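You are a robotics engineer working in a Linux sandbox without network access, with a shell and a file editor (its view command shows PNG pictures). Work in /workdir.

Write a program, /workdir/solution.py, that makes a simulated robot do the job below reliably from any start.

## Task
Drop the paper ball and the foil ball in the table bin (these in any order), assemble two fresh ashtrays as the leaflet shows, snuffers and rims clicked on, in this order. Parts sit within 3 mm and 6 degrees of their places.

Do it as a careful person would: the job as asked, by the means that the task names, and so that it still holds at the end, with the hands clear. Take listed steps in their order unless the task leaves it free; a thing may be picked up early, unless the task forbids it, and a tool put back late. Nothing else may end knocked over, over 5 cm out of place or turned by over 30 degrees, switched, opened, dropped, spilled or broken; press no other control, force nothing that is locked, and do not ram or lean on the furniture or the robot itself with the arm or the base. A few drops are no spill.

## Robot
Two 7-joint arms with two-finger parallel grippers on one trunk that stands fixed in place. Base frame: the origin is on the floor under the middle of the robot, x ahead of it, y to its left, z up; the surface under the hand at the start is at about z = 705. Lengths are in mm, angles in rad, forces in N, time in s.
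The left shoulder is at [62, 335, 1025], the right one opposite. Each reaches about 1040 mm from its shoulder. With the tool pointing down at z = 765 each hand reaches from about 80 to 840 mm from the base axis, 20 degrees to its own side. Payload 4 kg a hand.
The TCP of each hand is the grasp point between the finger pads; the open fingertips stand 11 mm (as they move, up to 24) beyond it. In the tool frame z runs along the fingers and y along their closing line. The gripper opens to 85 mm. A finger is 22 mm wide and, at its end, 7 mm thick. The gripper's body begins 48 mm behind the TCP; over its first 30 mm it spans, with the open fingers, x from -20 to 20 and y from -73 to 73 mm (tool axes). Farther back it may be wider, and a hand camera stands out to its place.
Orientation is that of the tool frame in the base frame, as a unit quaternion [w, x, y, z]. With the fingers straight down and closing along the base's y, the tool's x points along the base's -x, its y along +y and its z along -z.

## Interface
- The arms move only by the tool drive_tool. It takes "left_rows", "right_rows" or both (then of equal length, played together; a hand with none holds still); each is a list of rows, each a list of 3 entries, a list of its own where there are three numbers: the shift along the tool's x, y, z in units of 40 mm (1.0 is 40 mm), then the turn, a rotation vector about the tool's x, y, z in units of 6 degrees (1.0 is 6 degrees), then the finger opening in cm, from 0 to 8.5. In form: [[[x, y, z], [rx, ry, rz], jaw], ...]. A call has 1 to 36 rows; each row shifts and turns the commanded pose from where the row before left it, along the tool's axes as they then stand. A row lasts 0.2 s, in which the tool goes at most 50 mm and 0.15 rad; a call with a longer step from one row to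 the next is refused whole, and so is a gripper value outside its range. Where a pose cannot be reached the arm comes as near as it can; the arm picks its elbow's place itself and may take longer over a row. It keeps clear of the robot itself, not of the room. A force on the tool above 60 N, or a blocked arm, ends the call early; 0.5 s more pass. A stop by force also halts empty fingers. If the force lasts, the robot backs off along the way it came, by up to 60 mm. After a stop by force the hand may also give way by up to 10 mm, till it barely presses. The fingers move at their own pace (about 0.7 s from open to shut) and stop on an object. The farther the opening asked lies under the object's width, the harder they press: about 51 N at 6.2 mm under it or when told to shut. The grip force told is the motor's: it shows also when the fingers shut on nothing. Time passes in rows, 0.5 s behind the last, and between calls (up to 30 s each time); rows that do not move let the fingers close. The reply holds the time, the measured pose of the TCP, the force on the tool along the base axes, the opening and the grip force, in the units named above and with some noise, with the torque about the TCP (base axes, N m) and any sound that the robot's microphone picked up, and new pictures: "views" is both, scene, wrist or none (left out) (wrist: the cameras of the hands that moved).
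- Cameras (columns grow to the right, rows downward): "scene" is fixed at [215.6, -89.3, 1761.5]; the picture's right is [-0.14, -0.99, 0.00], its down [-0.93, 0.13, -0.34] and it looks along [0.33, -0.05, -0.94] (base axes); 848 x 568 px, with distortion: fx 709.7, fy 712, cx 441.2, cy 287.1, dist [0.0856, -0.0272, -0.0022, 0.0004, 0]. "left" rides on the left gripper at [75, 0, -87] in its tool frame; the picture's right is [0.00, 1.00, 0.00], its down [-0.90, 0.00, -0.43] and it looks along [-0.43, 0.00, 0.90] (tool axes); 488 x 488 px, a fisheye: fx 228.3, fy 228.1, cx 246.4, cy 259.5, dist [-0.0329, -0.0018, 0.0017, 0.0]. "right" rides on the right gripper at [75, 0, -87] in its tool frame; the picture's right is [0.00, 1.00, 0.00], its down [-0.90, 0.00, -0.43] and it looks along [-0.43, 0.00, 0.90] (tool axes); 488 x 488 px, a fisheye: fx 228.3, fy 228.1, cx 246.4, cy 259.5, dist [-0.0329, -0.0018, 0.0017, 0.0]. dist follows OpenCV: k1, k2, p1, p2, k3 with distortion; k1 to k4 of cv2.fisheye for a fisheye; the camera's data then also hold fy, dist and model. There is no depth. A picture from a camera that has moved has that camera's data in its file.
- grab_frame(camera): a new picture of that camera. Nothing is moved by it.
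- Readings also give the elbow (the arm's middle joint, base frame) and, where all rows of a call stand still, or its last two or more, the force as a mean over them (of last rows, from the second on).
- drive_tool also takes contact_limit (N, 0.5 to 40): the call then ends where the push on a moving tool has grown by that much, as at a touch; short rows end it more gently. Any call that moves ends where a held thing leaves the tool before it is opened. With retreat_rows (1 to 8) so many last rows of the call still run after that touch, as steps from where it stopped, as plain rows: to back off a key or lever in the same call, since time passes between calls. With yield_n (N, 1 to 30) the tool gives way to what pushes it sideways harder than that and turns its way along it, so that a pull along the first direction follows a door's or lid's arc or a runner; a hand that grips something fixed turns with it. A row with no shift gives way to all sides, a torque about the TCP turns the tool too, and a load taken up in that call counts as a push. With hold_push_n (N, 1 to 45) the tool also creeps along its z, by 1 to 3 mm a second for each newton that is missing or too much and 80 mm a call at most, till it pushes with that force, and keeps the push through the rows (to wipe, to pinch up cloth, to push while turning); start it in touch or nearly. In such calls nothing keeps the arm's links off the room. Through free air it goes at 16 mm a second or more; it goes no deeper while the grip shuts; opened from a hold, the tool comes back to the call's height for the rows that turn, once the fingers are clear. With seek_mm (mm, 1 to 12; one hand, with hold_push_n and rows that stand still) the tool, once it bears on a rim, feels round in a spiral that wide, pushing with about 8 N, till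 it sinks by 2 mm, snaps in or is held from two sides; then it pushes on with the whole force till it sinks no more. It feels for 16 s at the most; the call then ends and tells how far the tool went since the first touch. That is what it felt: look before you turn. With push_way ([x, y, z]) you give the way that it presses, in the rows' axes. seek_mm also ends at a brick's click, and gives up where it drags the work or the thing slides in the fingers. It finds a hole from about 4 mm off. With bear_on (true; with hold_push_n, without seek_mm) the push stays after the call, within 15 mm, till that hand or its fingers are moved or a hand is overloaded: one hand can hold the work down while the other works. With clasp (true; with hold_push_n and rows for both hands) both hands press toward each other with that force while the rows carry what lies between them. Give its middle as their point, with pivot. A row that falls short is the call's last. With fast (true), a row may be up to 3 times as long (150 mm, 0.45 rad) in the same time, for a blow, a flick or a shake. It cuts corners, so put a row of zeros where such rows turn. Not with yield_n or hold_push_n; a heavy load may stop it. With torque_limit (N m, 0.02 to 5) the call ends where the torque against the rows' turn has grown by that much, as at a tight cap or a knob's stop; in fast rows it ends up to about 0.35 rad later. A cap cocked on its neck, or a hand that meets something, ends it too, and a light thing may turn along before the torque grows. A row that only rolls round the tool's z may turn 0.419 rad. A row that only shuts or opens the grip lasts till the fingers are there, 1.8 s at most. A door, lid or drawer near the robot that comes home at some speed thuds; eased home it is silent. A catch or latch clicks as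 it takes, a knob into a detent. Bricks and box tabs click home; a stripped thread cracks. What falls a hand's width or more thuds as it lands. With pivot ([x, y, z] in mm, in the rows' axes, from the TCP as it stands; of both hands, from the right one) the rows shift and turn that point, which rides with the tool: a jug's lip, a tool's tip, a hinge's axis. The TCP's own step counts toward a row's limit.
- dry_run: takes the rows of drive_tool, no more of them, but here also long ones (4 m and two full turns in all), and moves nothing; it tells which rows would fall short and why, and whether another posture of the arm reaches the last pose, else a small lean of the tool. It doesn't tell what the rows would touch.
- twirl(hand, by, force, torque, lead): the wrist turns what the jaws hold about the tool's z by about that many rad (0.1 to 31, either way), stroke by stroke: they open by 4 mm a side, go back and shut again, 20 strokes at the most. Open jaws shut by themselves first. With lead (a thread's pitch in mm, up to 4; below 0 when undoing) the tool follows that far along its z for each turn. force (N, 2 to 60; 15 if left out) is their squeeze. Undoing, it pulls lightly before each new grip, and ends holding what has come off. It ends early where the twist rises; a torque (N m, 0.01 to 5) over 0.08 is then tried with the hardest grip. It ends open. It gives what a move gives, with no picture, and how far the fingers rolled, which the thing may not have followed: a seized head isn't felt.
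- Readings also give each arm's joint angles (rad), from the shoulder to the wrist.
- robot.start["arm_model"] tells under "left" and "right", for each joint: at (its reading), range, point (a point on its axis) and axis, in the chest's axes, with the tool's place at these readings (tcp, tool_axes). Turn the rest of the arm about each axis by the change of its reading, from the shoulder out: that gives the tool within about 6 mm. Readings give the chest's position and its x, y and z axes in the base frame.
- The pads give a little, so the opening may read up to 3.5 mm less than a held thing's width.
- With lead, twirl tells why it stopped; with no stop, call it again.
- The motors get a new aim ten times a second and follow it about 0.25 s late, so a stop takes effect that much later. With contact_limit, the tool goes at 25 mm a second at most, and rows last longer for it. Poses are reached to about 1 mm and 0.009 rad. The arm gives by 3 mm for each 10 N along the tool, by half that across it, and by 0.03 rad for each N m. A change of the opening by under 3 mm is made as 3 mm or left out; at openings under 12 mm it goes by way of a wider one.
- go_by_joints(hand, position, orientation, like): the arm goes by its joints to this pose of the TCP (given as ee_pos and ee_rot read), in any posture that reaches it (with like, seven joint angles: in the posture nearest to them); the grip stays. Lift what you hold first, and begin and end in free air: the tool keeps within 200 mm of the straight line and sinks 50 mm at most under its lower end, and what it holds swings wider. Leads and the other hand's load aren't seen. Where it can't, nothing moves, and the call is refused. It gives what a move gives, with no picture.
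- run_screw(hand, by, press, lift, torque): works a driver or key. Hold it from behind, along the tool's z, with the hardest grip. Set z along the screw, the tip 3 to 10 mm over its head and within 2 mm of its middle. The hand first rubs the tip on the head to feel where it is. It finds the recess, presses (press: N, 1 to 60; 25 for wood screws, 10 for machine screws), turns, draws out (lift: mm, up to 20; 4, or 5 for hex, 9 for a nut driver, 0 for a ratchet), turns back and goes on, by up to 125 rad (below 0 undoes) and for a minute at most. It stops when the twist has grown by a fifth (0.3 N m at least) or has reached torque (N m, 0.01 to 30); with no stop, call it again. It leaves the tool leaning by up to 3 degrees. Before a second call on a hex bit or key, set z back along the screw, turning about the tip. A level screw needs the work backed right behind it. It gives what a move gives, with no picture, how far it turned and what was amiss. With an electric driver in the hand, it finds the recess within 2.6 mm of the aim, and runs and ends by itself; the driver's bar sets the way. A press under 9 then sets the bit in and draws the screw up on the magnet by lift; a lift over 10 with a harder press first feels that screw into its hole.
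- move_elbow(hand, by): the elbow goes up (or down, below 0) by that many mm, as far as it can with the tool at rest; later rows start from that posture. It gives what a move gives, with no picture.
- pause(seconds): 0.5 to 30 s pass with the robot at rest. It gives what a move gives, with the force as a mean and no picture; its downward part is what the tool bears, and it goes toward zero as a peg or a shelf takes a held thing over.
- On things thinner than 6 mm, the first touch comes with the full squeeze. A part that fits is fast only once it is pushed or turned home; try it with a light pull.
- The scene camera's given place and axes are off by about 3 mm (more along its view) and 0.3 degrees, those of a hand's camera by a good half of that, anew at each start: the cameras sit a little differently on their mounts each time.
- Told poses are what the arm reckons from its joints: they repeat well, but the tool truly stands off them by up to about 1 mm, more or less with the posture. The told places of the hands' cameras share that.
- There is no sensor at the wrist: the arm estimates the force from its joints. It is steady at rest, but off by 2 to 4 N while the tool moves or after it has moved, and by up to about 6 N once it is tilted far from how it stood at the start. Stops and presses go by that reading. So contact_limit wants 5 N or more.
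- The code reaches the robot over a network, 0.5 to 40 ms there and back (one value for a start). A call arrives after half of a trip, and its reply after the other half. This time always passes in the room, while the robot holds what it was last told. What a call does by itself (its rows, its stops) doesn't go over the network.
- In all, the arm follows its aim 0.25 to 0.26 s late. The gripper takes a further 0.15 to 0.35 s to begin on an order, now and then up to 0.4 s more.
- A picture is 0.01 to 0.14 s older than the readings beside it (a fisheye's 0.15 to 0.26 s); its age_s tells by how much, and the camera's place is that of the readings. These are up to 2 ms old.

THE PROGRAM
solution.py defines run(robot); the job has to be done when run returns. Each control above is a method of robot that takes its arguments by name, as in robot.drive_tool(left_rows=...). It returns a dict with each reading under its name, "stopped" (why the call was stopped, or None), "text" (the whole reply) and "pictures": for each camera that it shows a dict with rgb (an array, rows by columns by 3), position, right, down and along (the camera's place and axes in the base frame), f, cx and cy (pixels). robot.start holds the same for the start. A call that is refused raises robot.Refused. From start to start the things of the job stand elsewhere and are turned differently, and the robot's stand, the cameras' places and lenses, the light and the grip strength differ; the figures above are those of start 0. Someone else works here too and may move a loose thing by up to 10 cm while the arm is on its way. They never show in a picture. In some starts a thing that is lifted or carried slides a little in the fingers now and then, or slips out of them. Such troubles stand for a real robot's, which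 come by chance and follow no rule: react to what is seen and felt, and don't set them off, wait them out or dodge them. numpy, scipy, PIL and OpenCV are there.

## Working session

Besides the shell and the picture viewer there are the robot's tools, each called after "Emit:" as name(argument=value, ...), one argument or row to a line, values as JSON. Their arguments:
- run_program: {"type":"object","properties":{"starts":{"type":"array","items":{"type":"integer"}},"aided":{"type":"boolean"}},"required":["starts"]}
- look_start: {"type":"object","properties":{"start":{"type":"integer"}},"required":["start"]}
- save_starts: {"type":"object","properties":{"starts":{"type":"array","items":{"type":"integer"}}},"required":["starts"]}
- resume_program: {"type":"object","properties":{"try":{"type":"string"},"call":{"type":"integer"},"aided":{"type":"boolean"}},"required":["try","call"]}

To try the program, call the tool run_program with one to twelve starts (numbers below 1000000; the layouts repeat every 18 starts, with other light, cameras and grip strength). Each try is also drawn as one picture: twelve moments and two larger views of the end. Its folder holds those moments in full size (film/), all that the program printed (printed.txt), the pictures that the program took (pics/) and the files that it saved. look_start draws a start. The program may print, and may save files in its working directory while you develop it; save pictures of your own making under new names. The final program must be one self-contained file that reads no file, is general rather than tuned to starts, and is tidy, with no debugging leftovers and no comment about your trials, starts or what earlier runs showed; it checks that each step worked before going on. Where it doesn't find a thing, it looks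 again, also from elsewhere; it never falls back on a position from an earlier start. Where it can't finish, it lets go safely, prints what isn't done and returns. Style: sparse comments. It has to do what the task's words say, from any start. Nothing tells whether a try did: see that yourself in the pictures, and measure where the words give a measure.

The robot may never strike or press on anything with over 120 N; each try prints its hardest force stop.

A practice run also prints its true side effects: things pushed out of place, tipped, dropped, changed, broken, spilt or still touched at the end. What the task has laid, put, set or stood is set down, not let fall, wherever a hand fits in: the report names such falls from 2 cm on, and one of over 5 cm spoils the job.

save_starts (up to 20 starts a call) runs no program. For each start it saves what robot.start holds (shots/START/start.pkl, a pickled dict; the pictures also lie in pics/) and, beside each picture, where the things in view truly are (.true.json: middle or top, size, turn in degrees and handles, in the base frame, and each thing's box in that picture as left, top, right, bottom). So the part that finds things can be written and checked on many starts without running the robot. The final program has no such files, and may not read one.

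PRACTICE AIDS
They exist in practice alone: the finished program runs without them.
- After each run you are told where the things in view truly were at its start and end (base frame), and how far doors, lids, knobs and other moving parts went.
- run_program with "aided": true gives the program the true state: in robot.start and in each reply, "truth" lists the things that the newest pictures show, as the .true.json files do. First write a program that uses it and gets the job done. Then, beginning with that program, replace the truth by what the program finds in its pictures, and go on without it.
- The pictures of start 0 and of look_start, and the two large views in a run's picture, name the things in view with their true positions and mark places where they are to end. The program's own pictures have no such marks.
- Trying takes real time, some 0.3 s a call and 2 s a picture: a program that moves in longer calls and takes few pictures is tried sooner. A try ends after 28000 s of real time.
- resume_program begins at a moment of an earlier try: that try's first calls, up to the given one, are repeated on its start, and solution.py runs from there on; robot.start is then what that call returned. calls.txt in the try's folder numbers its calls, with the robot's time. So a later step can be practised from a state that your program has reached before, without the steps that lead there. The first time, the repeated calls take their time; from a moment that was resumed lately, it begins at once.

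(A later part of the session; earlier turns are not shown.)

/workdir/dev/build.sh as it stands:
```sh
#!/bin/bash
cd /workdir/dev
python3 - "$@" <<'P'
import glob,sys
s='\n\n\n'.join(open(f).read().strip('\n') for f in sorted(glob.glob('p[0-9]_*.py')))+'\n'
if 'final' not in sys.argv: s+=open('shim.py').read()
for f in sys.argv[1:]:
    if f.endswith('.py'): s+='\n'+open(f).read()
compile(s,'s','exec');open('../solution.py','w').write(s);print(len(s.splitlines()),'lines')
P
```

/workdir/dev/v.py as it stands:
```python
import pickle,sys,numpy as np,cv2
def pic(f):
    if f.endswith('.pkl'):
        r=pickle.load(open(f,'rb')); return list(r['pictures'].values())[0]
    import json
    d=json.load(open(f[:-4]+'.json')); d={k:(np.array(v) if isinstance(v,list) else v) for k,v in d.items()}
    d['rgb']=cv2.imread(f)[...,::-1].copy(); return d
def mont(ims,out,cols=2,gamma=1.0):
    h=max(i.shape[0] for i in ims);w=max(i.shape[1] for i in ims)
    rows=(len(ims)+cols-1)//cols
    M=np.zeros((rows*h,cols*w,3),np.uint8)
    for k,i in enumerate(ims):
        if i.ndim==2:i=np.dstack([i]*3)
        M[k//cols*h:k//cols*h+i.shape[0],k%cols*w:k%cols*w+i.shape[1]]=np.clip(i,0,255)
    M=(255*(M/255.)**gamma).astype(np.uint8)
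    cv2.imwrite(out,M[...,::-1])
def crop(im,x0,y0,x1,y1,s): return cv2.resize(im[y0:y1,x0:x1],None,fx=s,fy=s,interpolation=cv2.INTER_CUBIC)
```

```bash
cd /workdir/dev && cat p5_job.py; cat t_ask.py; cat x_late.py
```

```text
# ---------------------------------------------------------------- the job

def ball_grips(hand, ball):
    floor = ball.foot[2]
    pads = np.concatenate([block_points(b, 50) for b in hand_blocks(30)[:2]])
    for cost, rot in attitudes(hand, ball.middle):
        for aside in (0, -3.5, 3.5, -7, 7):
            position = ball.middle + rot @ [aside, 0, 15]
            least = max(floor + 2 - (position + pads @ rot.T)[:, 2].min(), 0) / rot[2, 2]
            for short in {least, max(least, 6.5)}:
                yield cost + 0.1 * (abs(aside) + 1.5 * short) ** 2, Pose(position + rot[:, 2] * short, rot)


def part_grips(thing):
    part = PARTS[thing.kind]
    holds = [(0, 0), (0, 8)] if thing.kind == 'snuffer' else [(0, 0)]
    holds += [(pitch, 3.3) for pitch in (0.3, -0.3, 0.6, -0.6) if thing.tilt > 90 * pitch ** 2]
    for yaw, offset, (pitch, short) in product(YAWS, {part.offset, -part.offset}, holds):
        rot = thing.frame @ attitude(yaw)
        tips = thing.foot + rot @ [0, offset, part.tips + short]
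        rot = rot @ turn([0, pitch, 0])
        yield 3 * short, Pose(tips + tip_reach(part.width) * rot[:, 2], rot)


def leaning_grip(snuffer, lean, yaw=0.0):
    """A grip on a lying snuffer with the wrist toward its top, so that the hand can stand it up."""
    rot = attitude(bearing(snuffer.axis) + yaw, np.cross(UP, snuffer.axis) * lean)
    tips = snuffer.middle + (11 * np.sin(lean) - 8.3) * UP + (11 * np.cos(lean) - 7.5) * snuffer.axis
    return Pose(tips + tip_reach(19) * rot[:, 2], rot)


def straight_grips(snuffer):
    """(cost, pose) of a hand that points down and takes a lying snuffer by its sides or by its ends."""
    for quarter in range(4):
        rot = attitude(bearing(snuffer.axis) + quarter * np.pi / 2)
        for depth in (7, 2, -3) if quarter % 2 else (7, 3):
            for aside in (0, -7, 7):
                position = snuffer.middle + rot @ [aside, 0, tip_reach(19) - depth]
                yield 18 + (abs(aside) - depth) / 2, Pose(position, rot)


def upright_poses(load, foot, yaws):
    """The poses in which the hand stands its load on foot."""
    rots = [attitude(yaw) @ swing(load.axis, UP) for yaw in yaws]
    return [Pose(foot - rot @ load.foot, rot) for rot in rots]


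def reach_round(hand, pose, thing):
    if hand.feel(pose, 4, 6.5):
        if np.linalg.norm(hand.pose.position - pose.position) > 4.5:
            raise Mishap('the fingers do not get round the %s' % thing.kind)
        hand.rise(2)


def lower_into(hand, pose, part):
    """Lower the load to the pose, or a little to each side if it has caught before; tell whether it is in."""
    around = (*(1.2 * circle(3)), *(-1.2 * circle(3)), *(2.2 * circle(6))) if hand.misfits else ()
    for aside in (0 * UP, *around):
        hand.move(shifted(pose, aside + (part.entry - part.rest + 4) * UP), within=0.3)
        touched = hand.feel(shifted(pose, aside - 8 * UP))
        if not hand.pinches() or hand.held().foot[2] < part.inside:
            return touched and hand.pinches()
    return False


class Job:
    def __init__(self, robot):
        self.left, self.right = self.hands = Hand(robot, 'left'), Hand(robot, 'right')
        self.table, self.lifted = Table(), set()

    def prepare(self):
        table = self.table
        for hand in self.hands:
            hand.unfold()
        table.find_stand(self.right)
        table.survey(self.right, 130, -90)
        back = [t.foot[0] + t.radius for t in table.things if t.kind in ('bin', 'tray') and t.score > 0.6]
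        table.bounds = Bounds(max(back + [table.stand.middle[0] + 215]) + 70, table.stand.middle[1])
        for hand in (self.right, self.left):
            table.tune_camera(hand)
            table.survey(hand, 0, 290 * hand.sign)
            table.park(hand)

    def release(self, hand):
        self.table.expect(hand.held())
        hand.load = None
        hand.grip(hand.width + 8)
        hand.rise(35)

    def set_down(self, hand):
        """Stand the load on a free patch of its board, or lay it there so that it can be stood up."""
        table, load = self.table, hand.load
        if not len(table.felt.free_spots(load.radius + 8)):
            table.survey(hand, 0, 280 * hand.sign, 220)
        spots = table.felt.free_spots(load.radius)
        if not len(spots):
            raise Stuck('there is no room to put the %s down' % load.kind)
        options, lays = [], {}
        for spot in spots:
            if load.tilt < 70:
                options += [(0, pose) for pose in upright_poses(load, spot, YAWS[::3])]
                continue
            for yaw in YAWS[::3]:
                rot = attitude(yaw)
                lay = Pose(spot + load.radius * UP - rot @ load.middle, rot)
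                options.append((hand.strain(lay), leaning_grip(load.moved(rot, lay.position), LEAN)))
                lays[id(options[-1][1])] = lay
        _, pose = table.choose(hand, options, hand.bulk(34, 6, [load.cage()] * (load.radius > 20)), 1)
        pose = lays.get(id(pose), pose)
        table.travel(hand, shifted(pose, 15 * UP), 1.0)
        hand.feel(shifted(pose, -10 * UP), 1.5)
        self.release(hand)

    def recover(self, hand):
        """After a mishap: note a load that is gone, and get the fingers clear."""
        hand.failed += hand.chosen
        hand.rest(3)
        if hand.load and not hand.pinches():
            self.table.expect(Thing(hand.load.kind, at_height(hand.held().foot, TABLE)))
            hand.load = None
        if not hand.load and hand.pinches():
            hand.grip(hand.width + 8)
        hand.back_off(np.clip(850 - hand.pose.position[2], 1, 45))

    def persist(self, hand, step, kind):
        """Repeat a step until it finds its work done."""
        trouble, hand.failed, self.table.tried = 'the %s did not stay in its place' % kind, [], []
        for _ in range(30):
            try:
                if hand.cramped():
                    hand.unfold()
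                if step(hand, kind):
                    return
            except Mishap as mishap:
                trouble = mishap
                self.recover(hand)
        raise Stuck(trouble)

    def give_up(self, hand):
        """Put down what the hand holds, and take it clear of the work."""
        with suppress(Stuck, Mishap, hand.robot.Refused):
            self.recover(hand)
            if hand.load:
                self.set_down(hand)
        with suppress(Mishap, hand.robot.Refused):
            if hand.load:
                hand.feel(shifted(hand.pose, UP * (TABLE - hand.held().foot[2])), 5)
                self.release(hand)
            self.table.park(hand)

    # The balls

    def pick_ball(self, hand, kind):
        table = self.table
        ball = table.settle(table.locate(hand, [kind])[0])
        options = list(ball_grips(hand, ball))
        plans = [(table.choose(hand, options, hand.bulk(jaw, 4), 2.5, ball), jaw) for jaw in (46, 35)]
        (_, pose), opening = min(plans, key=lambda plan: plan[0][0] - 0.1 * plan[1])
        table.travel(hand, shifted(pose, 55 * UP), 1.0)
        view = hand.look()
        seen = find_paper(view, ball.middle, 30, 0.1) + find_gold(view, ball.middle, 30)
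        if table.in_sight(ball, view) and all(apart(t.middle, ball.middle) > 7 for t in seen):
            raise Mishap('the %s is not where it was seen' % kind)
        hand.grip(opening)
        reach_round(hand, pose, ball)
        for opening in (22.5, 19.3, 16.1, 12.9):
            hand.grip(opening)
            if hand.squeeze > 14 and hand.width > opening + 2.8:
                break
        else:
            raise Mishap('the %s was missed' % kind)
        table.forget(ball)
        hand.take(ball)
        self.lifted.add(kind)
        hand.rise(35)

    def bin_ball(self, hand, kind):
        table = self.table
        tub, view = table.locate(hand, ['bin'], 230)
        if not hand.load:
            if kind in self.lifted and shows_in_bin(view, tub, kind):
                return True
            self.pick_ball(hand, kind)
        options = [(cost, Pose(tub.foot + 128 * UP - rot @ hand.load.middle, rot))
                   for cost, rot in attitudes(hand, tub.foot)]
        _, pose = table.choose(hand, options, hand.bulk(40, 12), 6)
        table.travel(hand, pose)
        seen = fit([hand.look()], tub, (10, 10, 1), 0.005)
        if seen.score < 0.5 or apart(seen.foot, tub.foot) > 8:
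            raise Mishap('the bin is not where it was seen')
        if hand.feel(shifted(pose, -40 * UP), 5, 8) or not hand.pinches():
            raise Mishap('the %s did not get into the bin' % kind)
        hand.load = None
        hand.grip(42)
        hand.rise(45)
        view = table.look_down(hand, tub.foot, 225)
        if shows_in_bin(view, tub, kind):
            return True
        table.note(view)
        table.survey(hand, 130, -90)
        return not table.best(hand, [kind])

    # The parts

    def measure(self, views, thing):
        """The pose of a loose part from a view from above and a slanting one."""
        if thing.kind == 'snuffer':
            return fit(views, thing, (6, 6, 0.1), 0.002, (5, 3, 2))
        mirrored = fit(views[:1], Thing(thing.kind, thing.foot, thing.axis * [-1, -1, 1]), (10, 10, 3), 0.08)
        free = max((fit(views, start) for start in (thing, mirrored)), key=lambda t: t.score)
        floor = min((TABLE, BOARD, SEAT, PARTS[thing.kind].rest), key=lambda z: abs(z - free.foot[2]))
        level = fit(views, Thing(thing.kind, free.middle - UP * free.height / 2), (10, 10, 3), 0.0002, (3, 2))
        if free.tilt < 2.5 or free.tilt < 6 and level.score > free.score - 0.05:
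            free = Thing(thing.kind, level.foot, score=level.score)
            if abs(level.foot[2] - floor) < 2.5:
                free = Thing(thing.kind, at_height(level.foot, floor), score=level.score)
        return read_mark(views[0], free)

    def plan_grip(self, hand, thing):
        def seating(grip):
            return min(cost + hand.strain(pose) for cost, pose in self.seat_options(hand, in_hand(thing, grip)))

        options = [(cost + (seating(pose) if thing.mark.any() else 0), pose) for cost, pose in part_grips(thing)]
        return self.table.choose(hand, options, hand.bulk(PARTS[thing.kind].opening, 6), 4, thing)[1]

    def pick_part(self, hand, thing, above):
        table = self.table
        table.travel(hand, shifted(self.plan_grip(hand, read_mark(above, thing)), (thing.height + 25) * UP))
        slanting = hand.look()
        table.forget(thing)
        thing = self.measure([above, slanting], thing)
        table.things.append(thing)
        if fit([slanting], thing, (1, 1, 1), 0.01, (2,)).score < 0.4:
            raise Mishap('the %s is not where it was seen' % thing.kind)
        self.grasp(hand, thing)
        hand.rise(25)

    def clasp(self, hand, pose, thing, part):
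        reach_round(hand, pose, thing)
        hand.grip(part.squeeze)
        if abs(hand.width - part.width) > 2.5:
            raise Mishap('the %s was missed' % thing.kind)
        self.table.forget(thing)
        hand.take(thing)

    def grasp(self, hand, thing):
        table, part = self.table, PARTS[thing.kind]
        pose = self.plan_grip(hand, thing)
        hand.jaw = part.opening
        table.travel(hand, shifted(pose, (thing.height - part.tips + 12) * thing.axis), 0.6)
        self.clasp(hand, pose, thing, part)
        x, y, z = hand.load.foot
        hand.load = Thing(thing.kind, [x, np.sign(y) * part.offset, z], hand.load.axis * [1, 0, 1],
                          mark=hand.load.mark)

    def see_load(self, hand, view):
        """Measure how the part sits in the fingers."""
        slides, doubt = [(0, 0, 0)], 0.3
        if hand.load.kind != 'snuffer':
            slides += [(0, 0, -8), (0, 0, -12)]
        if PARTS[hand.load.kind].offset:
            slides, doubt = slides + [(0, 0, -4), (5, 0, -2), (-5, 0, -2)], 0.05
        fits = [fit([view.from_hand(hand.pose)], hand.load.moved(np.eye(3), slide), (3, 0.1, 1), (0.002, 0.03))
                for slide in slides]
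        seen = max(fits, key=lambda t: t.score + doubt * (t is fits[0]))
        if seen.score > 0.35:
            hand.load = seen
        view.hide(hand.held().cage())

    def see_seat(self, hand, view):
        """Measure the middle of the work that the hand's load goes on."""
        table = self.table
        kind, z = table.landmark(hand.side)
        table.see_stand(view)
        seen = fit([view], Thing(kind, table.seat(hand.side, z)), (10, 10, 1), 0.002)
        if seen.score < 0.45 or apart(seen.foot, view.position) > 30:
            table.find_stand(hand)
            raise Mishap('the stand is not where it was seen')
        if hand.load.kind == 'snuffer':
            post = fit([view], Thing('post', at_height(seen.foot, SHAPES['post'].foot)), (3, 3, 0.1), 0.002, (3, 2))
            if post.score > 0.6 and apart(post.foot, seen.foot) < 2.5:
                return post.foot
        return seen.foot

    def seat_poses(self, load, seat, yaws):
        part = PARTS[load.kind]
        if part.period:
            mark = bearing(swing(load.axis, UP) @ load.mark)
            yaws = self.table.stand.angle - mark + np.arange(0, 6, part.period)
        return upright_poses(load, at_height(seat, part.rest), yaws)

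    def seat_options(self, hand, load):
        """(cost, pose) that seat the load; dear if it hangs toward the table's edge while the seat is viewed."""
        seat = self.table.seat(hand.side)
        inward = unit(self.table.stand.middle - seat)
        return [(1 - pose.rot[:, 0] @ inward + 0.08 * max(pose.rot[0] @ (CAMERA - load.foot) - 10, 0), pose)
                for pose in self.seat_poses(load, seat, YAWS)]

    def place_part(self, hand):
        table, kind = self.table, hand.load.kind
        hand.clicked = False
        part, seat = PARTS[kind], table.seat(hand.side)
        _, pose = table.choose(hand, self.seat_options(hand, hand.load), hand.bulk(part.width + 8, 6), 4)
        height = part.entry + 8 - TABLE + (CAMERA - hand.load.foot)[2]
        view = table.look_down(hand, seat - 10 * pose.rot[:, 0], height, [(0, pose.rot)])
        self.see_load(hand, view)
        seat = self.see_seat(hand, view)
        poses = self.seat_poses(hand.load, seat, [hand.angles(pose)[1]])
        pose = max(poses, key=lambda p: p.rot[:, 0] @ pose.rot[:, 0])
        table.travel(hand, shifted(pose, (part.entry - part.rest + 6) * UP))
        if not lower_into(hand, pose, part):
            hand.misfits += 1
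            raise Mishap('the %s does not go into its place' % kind)
        self.release(hand)

    def seated(self, hand, view, kind):
        """The part, if the view from above shows it down in its place."""
        table, part = self.table, PARTS[kind]
        table.built[hand.side].append(kind)
        table.see_stand(view)
        work, z = table.landmark(hand.side)
        table.built[hand.side].pop()
        work = fit([view], Thing(work, table.seat(hand.side, z)), (10, 10, 5), 0.02)
        if work.score < (0.85 if kind == 'dish' else 0.45) or abs(work.foot[2] - z) > 3.5:
            return None
        thing = Thing(kind, at_height(work.foot, part.rest), score=work.score)
        if kind == 'snuffer':
            thing = fit([view], thing, (5, 5, 0.1), 0.02, (4, 2.5, 2))
            right = view.share(thing, [6, 7.5], 18, 'gold') > 0.85 and apart(thing.foot, work.foot) < 3.5
        elif kind == 'liner':
            right = view.share(thing, [15, 25, 34], 16, 'black') > 0.35 and view.share(work, [43], 34, 'steel') > 0.8
        else:
            right = kind != 'grate' or hole_pattern(view, thing)[0] > 0.06
        return thing if right else None

    def aligned(self, hand, view, thing):
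        """Whether the seated grate or rim is turned as on the leaflet; if not, turn it where it sits."""
        error = wrap(bearing(read_mark(view, thing).mark) - self.table.stand.angle, PARTS[thing.kind].period)
        if abs(error) < 0.055 or not thing.mark.any():
            return True
        self.grasp(hand, thing)
        rot = turn(-error * UP)
        turned = Pose(thing.foot + rot @ (hand.pose.position - thing.foot), rot @ hand.pose.rot)
        hand.drive(hand.rows([shifted(hand.pose, 1.5 * UP), shifted(turned, 1.5 * UP), turned], 2, 0.05))
        self.release(hand)
        return False

    def press(self, hand, thing):
        """Press the snuffer or the rim home with the fingertips; tell whether it clicked."""
        hand.jaw = 62.0 if thing.kind == 'rim' else 0.0
        top = at_height(thing.foot, PARTS[thing.kind].rest + thing.height + tip_reach(hand.jaw))
        options = [(0, Pose(top + 8 * UP, attitude(yaw))) for yaw in YAWS]
        _, pose = self.table.choose(hand, options, hand.bulk(hand.jaw, 8), 4, thing)
        self.table.travel(hand, pose, 0.5)
        hand.feel(shifted(pose, -16 * UP))
        for push in (12, 20, 28, 36, 45):
            if not hand.clicked:
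                hand.rest(4, hold_push_n=push)
        if not hand.clicked:
            hand.back_off(4)
            hand.feel(shifted(pose, -16 * UP))
            hand.drive(hand.rows([shifted(hand.pose, -16 * UP)], 0.8))  # the arm gives 3 mm for each 10 N
        hand.back_off(30)
        return hand.clicked

    def fetch_part(self, hand, kind):
        table = self.table
        thing, view = table.locate(hand, [kind, 'lying ' + kind])
        if kind != 'snuffer':
            return self.pick_part(hand, thing, view)
        snuffer, rim = table.settle(thing), table.best(hand, ['rim'])
        if rim and apart(rim.foot, snuffer.middle) < 27:
            self.fetch_part(hand, 'rim')  # it is in the way, and will be put aside
        elif snuffer.kind != kind:
            self.pick_to_tip(hand, snuffer, self.top_end(hand, snuffer))
        elif upside_down(view, snuffer):
            self.pick_to_tip(hand, snuffer, circle(18))
        else:
            self.pick_part(hand, snuffer, view)

    def finish_part(self, hand, kind):
        """Turn and press the part if it sits in its place, else fetch it; tell whether it is done."""
        table = self.table
        guess, thing = table.best(hand, [kind]), None
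        if guess and apart(guess.foot, table.seat(hand.side)) < 45:
            view = table.look_down(hand, table.seat(hand.side), 195)
            thing = self.seated(hand, view, kind)
        if not thing:
            self.fetch_part(hand, kind)
            return False
        marked = Thing('grate', at_height(thing.foot, PARTS['grate'].rest)) if kind == 'snuffer' else thing
        if PARTS[marked.kind].period and not self.aligned(hand, view, marked):
            return False
        if kind in CLICKING and not self.press(hand, thing):
            raise Mishap('the %s did not click' % kind)
        return True

    def fit_part(self, hand, kind):
        table, built = self.table, self.table.built[hand.side]
        if kind in built:
            table.park(hand)
            return True
        if hand.load and (hand.load.kind != kind or hand.load.tilt > 10 or hand.misfits > 2):
            self.set_down(hand)
            return False
        if hand.load:
            self.place_part(hand)
        if kind in CLICKING and hand.clicked or self.finish_part(hand, kind):
            hand.clicked = False
            table.things = [t for t in table.things if apart(t.foot, table.seat(hand.side)) > 45]
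            built.append(kind)
        return False

    # A snuffer on its side or on its head

    def top_end(self, hand, snuffer):
        """The way to a lying snuffer's top as a list of one, which is empty if its ends can't be told apart."""
        across = bearing(snuffer.axis) + np.pi / 2
        rots = [(0, attitude(across)), (0, attitude(across + np.pi))]
        ways = snuffer.axis, -snuffer.axis
        views = [self.table.look_down(hand, snuffer.middle + 115 * way, 135, rots) for way in ways]
        ends = [Thing(snuffer.kind, snuffer.middle - 9 * way, way) for way in ways]
        narrow = [narrow_bore(view, end) for view, end in zip(views, ends)]
        if abs(narrow[0] - narrow[1]) > 0.04:
            return [unit(at_height(fit(views, ends[np.argmax(narrow)], (3, 3, 0.1), 0.05, (4, 2.5, 2)).axis, 0))]
        return []

    def pick_to_tip(self, hand, snuffer, ways):
        """Take the snuffer so that one of these level ways can be turned up, or else just so as to move it."""
        def laid(way):
            return Thing('lying snuffer', at_height(snuffer.middle, floor + 9.8) - 9 * way, way)

        table = self.table
        floor = table.support(snuffer)
        plain = laid(ways[0] if len(ways) else snuffer.axis)
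        options = list(straight_grips(plain))
        for way in ways:
            options += [(0, leaning_grip(laid(way), LEAN)), (3, leaning_grip(laid(way), np.pi / 2 - LEAN, np.pi))]
        _, pose = table.choose(hand, options, hand.bulk(34, 5), 1.5, snuffer)
        hand.jaw = 34.0
        table.travel(hand, shifted(pose, 35 * UP), 0.6)
        self.clasp(hand, pose, snuffer, PARTS['snuffer'])
        hand.take(plain if pose.rot[2, 2] > 0.95 else laid(unit(at_height(pose.rot[:, 2], 0))))
        hand.rise(25)


def run(robot):
    job = Job(robot)
    steps = [('the %s in the bin' % kind, job.right, job.bin_ball, kind) for kind in BALLS]
    steps += [('the %s %s' % (hand.side, kind), hand, job.fit_part, kind)
              for kind in PARTS for hand in (job.right, job.left)]
    try:
        job.prepare()
        while steps:
            job.persist(*steps[0][1:])
            steps.pop(0)
    except (Stuck, Mishap, robot.Refused) as trouble:
        print('Stopped, as %s. Not done: %s.' % (trouble, ', '.join(step[0] for step in steps)))
        for hand in job.hands:
            job.give_up(hand)
from data import *
import re
n=0
for d in sorted(glob.glob('../runs/02[123]_*')+glob.glob('../runs/01[46]_*')):
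  for f in sorted(glob.glob(d+'/v*_locate.pkl')):
    D=pickle.load(open(f,'rb'))
    if 'fetch_part' not in D['tags']:continue
    kind=list(PARTS)[len(D['built'][D['side']])]
    if kind=='snuffer':continue
    if not any(t[0]==kind and t[3]>1.5 for t in D['things']):continue
    s=shot(f);h,T=world(s);g=T.best(h,[kind])
    if not g:continue
    T.forget(g);T.note(s.view);n+=1
    if all(t.score<.8 for t in T.reachable(h,[kind])):
        def e(t):
            if not t:return None
            q=near(s,kind,t.middle);return '%.2f %s tilt %.0f/%d'%(t.score,t.middle-q['centre'],t.tilt,q['tilt'])
        a=e(T.best(h,[kind]));t0=time.time();T.note_askew(s.view,g)
        q=near(s,kind,g.foot)
        print(s.file,kind,a,'->',e(T.best(h,[kind])),'%.0fs'%(time.time()-t0),q and round(apart(q['centre'],g.foot)))
print(n)
class _X: rng=None;n={}
_ss=Job.see_seat
def _ss2(J,h,v):
    seat=_ss(J,h,v)
    if _X.rng is None:_X.rng=np.random.default_rng(int(h.robot.start['pictures']['left']['rgb'].sum()))
    key=(h.side,h.load.kind);R=_X.rng
    if key[1]!='snuffer' and key not in _X.n:
        _X.n[key]=1
        if R.random()<{'dish':.6,'liner':.6,'grate':.5,'rim':.5}[key[1]]:
            f=h.held().foot;d=R.uniform(3,12) if R.random()<.35 else R.uniform(12,80);way=heading(bearing(f-seat)+R.uniform(-.7,.7))
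            p=at_height(seat,PARTS[key[1]].entry+8)+d*way
            J.table.travel(h,shifted(h.pose,p-f))
            _p('INJECT late',d);_S.short.append('%.0f DROP %s %.0f'%(_S.t,key[1],d))
            h.grip(h.width+8);raise Mishap('the x')
    return seat
Job.see_seat=_ss2
_wf('find_askew',lambda r,*a:_p('askew',r and _err(max(r,key=lambda t:t.score))))
```

```bash
cd /workdir/dev && ./build.sh final && cp ../solution.py ../solution_v2.py.bak && mkdir -p bak3 && cp p*.py bak3/ && cat data.py && cat shim.py
```

```text
1541 lines
import pickle,glob,numpy as np,cv2,os,sys,time
from v import mont,crop,pic
np.set_printoptions(precision=2,suppress=True,linewidth=200)
HERE=os.path.dirname(os.path.abspath(__file__))
for f in sorted(glob.glob(HERE+'/p[0-9]_*.py')): exec(compile(open(f).read(),f,'exec'))
S6=[19,20,21,22,25,28,29,32,33,34]
CAMR=np.array([[0,1,0],[-.9023,0,-.4311],[-.4311,0,.9023]])
def tool_of(p,w=85):
    ax=np.array([p['right'],p['down'],p['along']]);R=ax.T@CAMR
    return Pose(p['position']-R@[75,0,-87],R*FLIP),w
_w={}
MOUNT=pickle.load(open(HERE+'/mounts.pkl','rb')) if os.path.exists(HERE+'/mounts.pkl') else {}
def load6(s,n,mount=True):
    d=f'{HERE}/../runs/006_start{s}/';r=pickle.load(open(d+n+'.pkl','rb'));(cam,p),=r['pictures'].items()
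    if (s,cam) not in _w:_w[s,cam]=white_of(pic(d+f'pics/000_{cam}.png')['rgb'])
    return View(p,_w[s,cam],MOUNT.get((s,cam),np.zeros(6)) if mount else np.zeros(6),*tool_of(p)),r['truth']
NAMES={'dish':'steel dish','liner':'black liner','grate':'steel grate','snuffer':'brass snuffer','rim':'notched rim','bin':'table bin','tray':'shallow used ashtray','bowl':'ashtray','foil ball':'foil ball','paper ball':'paper ball','stand':'ashtray stand'}
def tr(truth,kind):
    if kind=='ring':
        return [dict(centre=np.array(t['centre'])+k*56*heading(np.radians(t['yaw']))+[0,0,8.5],tilt=0) for t in tr(truth,'stand') for k in(1,-1)]
    return sorted([t for t in truth if t['name']==NAMES[kind]],key=lambda t:t['centre'][1])
def draw(view,things,size=300,half=None,gamma=.7):
    t=things[0];uv=view.project(t.place(t.hull()));c=(uv.max(0)+uv.min(0))/2;h=half or (uv.max(0)-uv.min(0)).max()*.65+5
    k=size/2/h;M=np.array([[k,0,size/2-k*c[0]],[0,k,size/2-k*c[1]]])
    im=cv2.warpAffine((np.clip(view.image*.7,0,1)**gamma*255).astype(np.uint8),M,(size,size),flags=cv2.INTER_CUBIC)
    for t,col in zip(things,[(255,0,255),(0,255,255),(255,255,0),(255,0,0)]*5):
        l,n=outline(view,t);uv=view.project(t.place(l));fr=view.pixels(uv[None])[1][0]
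        for p in uv[fr]@M[:,:2].T+M[:,2]: cv2.circle(im,(int(round(p[0])),int(round(p[1]))),1,col,-1)
    return im
class Shot: pass
def shot(run,n=None):
    f=run if n is None else glob.glob(f'{HERE}/../runs/{run}/v{n:03d}_*.pkl')[0]
    d=pickle.load(open(f,'rb'));s=Shot();s.__dict__.update(d);s.file=f.split('runs/')[-1]
    s.picture['rgb']=cv2.imdecode(s.png,1);s.pose=Pose(*s.pose)
    s.view=View(s.picture,s.white,s.mount,s.pose,s.width)
    s.load=s.load and Thing(*s.load);s.things=[Thing(*t) for t in s.things];s.stand=s.stand and Stand(*s.stand)
    s.held=s.load and s.load.moved(s.pose.rot,s.pose.position)
    return s
def shots(runs,tag): return sorted(glob.glob(f'{HERE}/../runs/{runs}/v*_{tag}.pkl'))
def at(s,p,half=40,size=240,gain=.8):
    c=s.view.project(np.array(p,float));k=size/2/half;M=np.array([[k,0,size/2-k*c[0]],[0,k,size/2-k*c[1]]])
    return cv2.warpAffine((np.clip(s.view.image*gain,0,1)**.7*255).astype(np.uint8),M,(size,size),flags=cv2.INTER_CUBIC)
def full(s,size=400): return cv2.resize((np.clip(s.view.image*.8,0,1)**.7*255).astype(np.uint8),(size,size),interpolation=cv2.INTER_AREA)
def near(s,kind,p):
    T=tr(s.truth,kind.replace('lying ',''))
    return min(T,key=lambda q:apart(q['centre'],p)) if T else None
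class _R: start=pickle.load(open('/workdir/shots/0/start.pkl','rb'))
def world(s):
    h=Hand(_R,s.side);h.pose=s.pose;h.width=s.width;h.load=s.load
    T=Table();T.things=list(s.things);T.stand=s.stand;T.built=s.built;T.bounds=Bounds(s.stand.middle[0]+285,s.stand.middle[1])
    return h,T
def blame(T,h,pose,bulk,room,skip=None):
    out=['strain %.1f'%h.strain(pose)];P=pose.position+bulk[0]@pose.rot.T
    for o in T.obstacles(skip):
        d=room+bulk[1]-o.distance(P)
        if d.max()>0: out.append('%s %.1f at %s'%(getattr(o,'kind',type(o).__name__),d.max(),bulk[0][d.argmax()].round()))
    return '; '.join(out)


# ================= development shim
import pickle as _pk, sys as _sys, time as _time, traceback as _tb
np.set_printoptions(precision=1, suppress=True, linewidth=200)
_N={'dish':'steel dish','liner':'black liner','grate':'steel grate','snuffer':'brass snuffer','lying snuffer':'brass snuffer','rim':'notched rim','bin':'table bin','tray':'shallow used ashtray','foil ball':'foil ball','paper ball':'paper ball','seated dish':'steel dish'}
class _S: truth=[];t=0;n=0;calls=0;log=None;short=[];job=None
def _p(*a):
    _S.log.write('%6.1f c%d '%(_S.t,_S.calls)+' '.join(str(x) for x in a)+'\n');_S.log.flush()
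def _err(t):
    c=[q for q in _S.truth if q['name']==_N.get(t.kind)]
    s='%s %s tilt %.1f sc %.2f'%(t.kind,t.middle,t.tilt,t.score)
    if np.any(t.mark): s+=' yaw %.1f'%np.degrees(bearing(t.mark))
    if not c: return s
    q=min(c,key=lambda q:apart(q['centre'],t.middle))
    return s+' ERR %s true tilt %s yaw %s'%(t.middle-q['centre'],q['tilt'],q['yaw'])
class _Robot:
    def __init__(s,r): s.r=r;s.start=r.start;s.Refused=r.Refused
    def __getattr__(s,n):
        def f(**k):
            _S.calls+=1
            r=getattr(s.r,n)(**k)
            if 'time' in r:_S.t=r['time']
            if 'left_elbow' in r:_S.last=r
            if 'hold_push_n' in k or 'contact_limit' in k:
                h=[a for a in k if 'rows' in a][0][:-5];_S.F=np.array(r[h+'_ft_force'])
                if 'hold_push_n' in k:_p(' push',k['hold_push_n'],r[h+'_ee_pos'],_S.F)
            if 'truth' in r and n=='grab_frame':_S.truth=r['truth']
            if r.get('stopped') and 'changed by' not in r['stopped']:_p('STOP',r['stopped']);'left the tool' in r['stopped'] or 'it sank' in r['stopped'] or _S.short.append('%.0f STOP %s'%(_S.t,r['stopped'][30:85]))
            if r.get('heard'):
                _p('HEARD',r['heard'],{a:b for a,b in k.items() if 'rows' not in a});_S.short.append('%.0f %s%s'%(_S.t,r['heard'],k.get('hold_push_n','')))
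            if 'seek_mm' in k:_p('SEEK',r['text'][-300:].replace('\n',' | '));_S.short.append('%.0f seek'%_S.t)
            if n=='dry_run':_p('DRY',[a for a in r if 'short' in a],r['text'][:160].replace('\n',' | '))
            return r
        return f
def _wrap(cls,name,after):
    old=getattr(cls,name)
    def f(self,*a,**k):
        r=old(self,*a,**k);after(self,r,*a);return r
    setattr(cls,name,f)
def _look(h,v):
    f=_sys._getframe(2);tags=[]
    while f and f.f_code.co_name not in('persist','run'):
        if f.f_code.co_name not in('f','look_down'):tags.append(f.f_code.co_name)
        f=f.f_back
    T=_S.job.table;d=lambda t:t and (t.kind,t.foot,t.axis,t.score,t.mark)
    _S.n+=1
    _pk.dump(dict(picture={k:x for k,x in v.picture.items() if k!='rgb'},png=cv2.imencode('.png',v.picture['rgb'])[1],white=h.white,mount=h.mount,pose=tuple(h.pose),width=h.width,side=h.side,truth=_S.truth,load=d(h.load),things=[d(t) for t in T.things],stand=T.stand and (T.stand.middle,T.stand.angle),built={k:list(x) for k,x in T.built.items()},tags=tags,t=_S.t),open('v%03d_%s.pkl'%(_S.n,tags[0]),'wb'))
    _p(' look',_S.n,tags[0],h.side,v.position,'yaw %.0f twist %.2f'%(np.degrees(h.angles(h.pose)[1]),h.angles(h.pose)[1]-h.azimuth(h.pose.position)),np.array(_S.last[h.side+'_joint angles']))
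_wrap(Hand,'look',_look)
_wrap(Hand,'feel',lambda h,r,p,*a:_p(' feel',r,h.pose.position,'left',h.pose.position-p.position,'F',_S.F,h.load and 'foot %.1f'%h.held().foot[2]))
_wrap(Hand,'grip',lambda h,r,o:_p(' grip %.1f'%o,h.width,h.squeeze))
_wrap(Table,'locate',lambda T,r,*a:_p('located',_err(r[0])))
_wrap(Table,'choose',lambda T,r,h,*a:r[0]>6 and _p(' choose',_sys._getframe(2).f_code.co_name,'cost %.1f'%r[0],r[1].position,np.degrees(np.hstack(h.angles(r[1])))))
_wrap(Table,'tune_camera',lambda T,r,h:_p('mount',h.side,h.mount[:3],np.degrees(h.mount[3:]),T.stand.middle,np.degrees(T.stand.angle),T.stand.score))
_wrap(Job,'prepare',lambda J,r:[_p(' known',_err(t)) for t in J.table.things])
_wrap(Job,'measure',lambda J,r,*a:_p('measured',_err(r)))
_wrap(Job,'see_load',lambda J,r,h,*a:_p('load',h.load.foot,np.degrees(h.load.axis[:2]),_err(h.held())))
_wrap(Job,'see_seat',lambda J,r,h,*a:_p('seat',r,'loadx %.0f'%(h.held().foot[0]-r[0]),r-J.table.seat(h.side),'angle %.1f'%np.degrees(J.table.stand.angle)))
_wrap(Job,'seated',lambda J,r,*a:_p('seated',r and _err(r)))
_wrap(Job,'persist',lambda J,r,h,s,k:_p('DONE',h.side,k,'cpu %.0f'%_time.process_time(),'\n'))
def _mi(s,*a): _p('MISHAP',*a);_S.short.append('%.0f MISHAP %s'%(_S.t,a[0]));Exception.__init__(s,*a)
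Mishap.__init__=_mi
def _ji(J,r,*a):_S.job=J
_wrap(Job,'__init__',_ji)
_run=run
def run(robot):
    _S.log=open('log.txt','w')
    try:_run(_Robot(robot))
    except Exception:_p(_tb.format_exc());print(_tb.format_exc()[-200:])
    print('; '.join(x for x in _S.short if 'snap' not in x and 'thud' not in x).replace('MISHAP the','M')[-700:])

def _wf(name,after):
    old=globals()[name]
    def f(*a,**k):
        r=old(*a,**k);after(r,*a);return r
    globals()[name]=f
_wf('shows_in_bin',lambda r,*a:(_p('in bin',r)))
_wf('upside_down',lambda r,v,s:r and (_p('UPSIDE'),_S.short.append('%.0f upside'%_S.t)))
_wrap(Job,'aligned',lambda J,r,h,v,t:(_p('aligned',r,_err(t)),r or _S.short.append('%.0f turn %s'%(_S.t,t.kind))))
_wf('narrow_bore',lambda r,v,s:_p('narrow %.2f'%r,s.axis))
```

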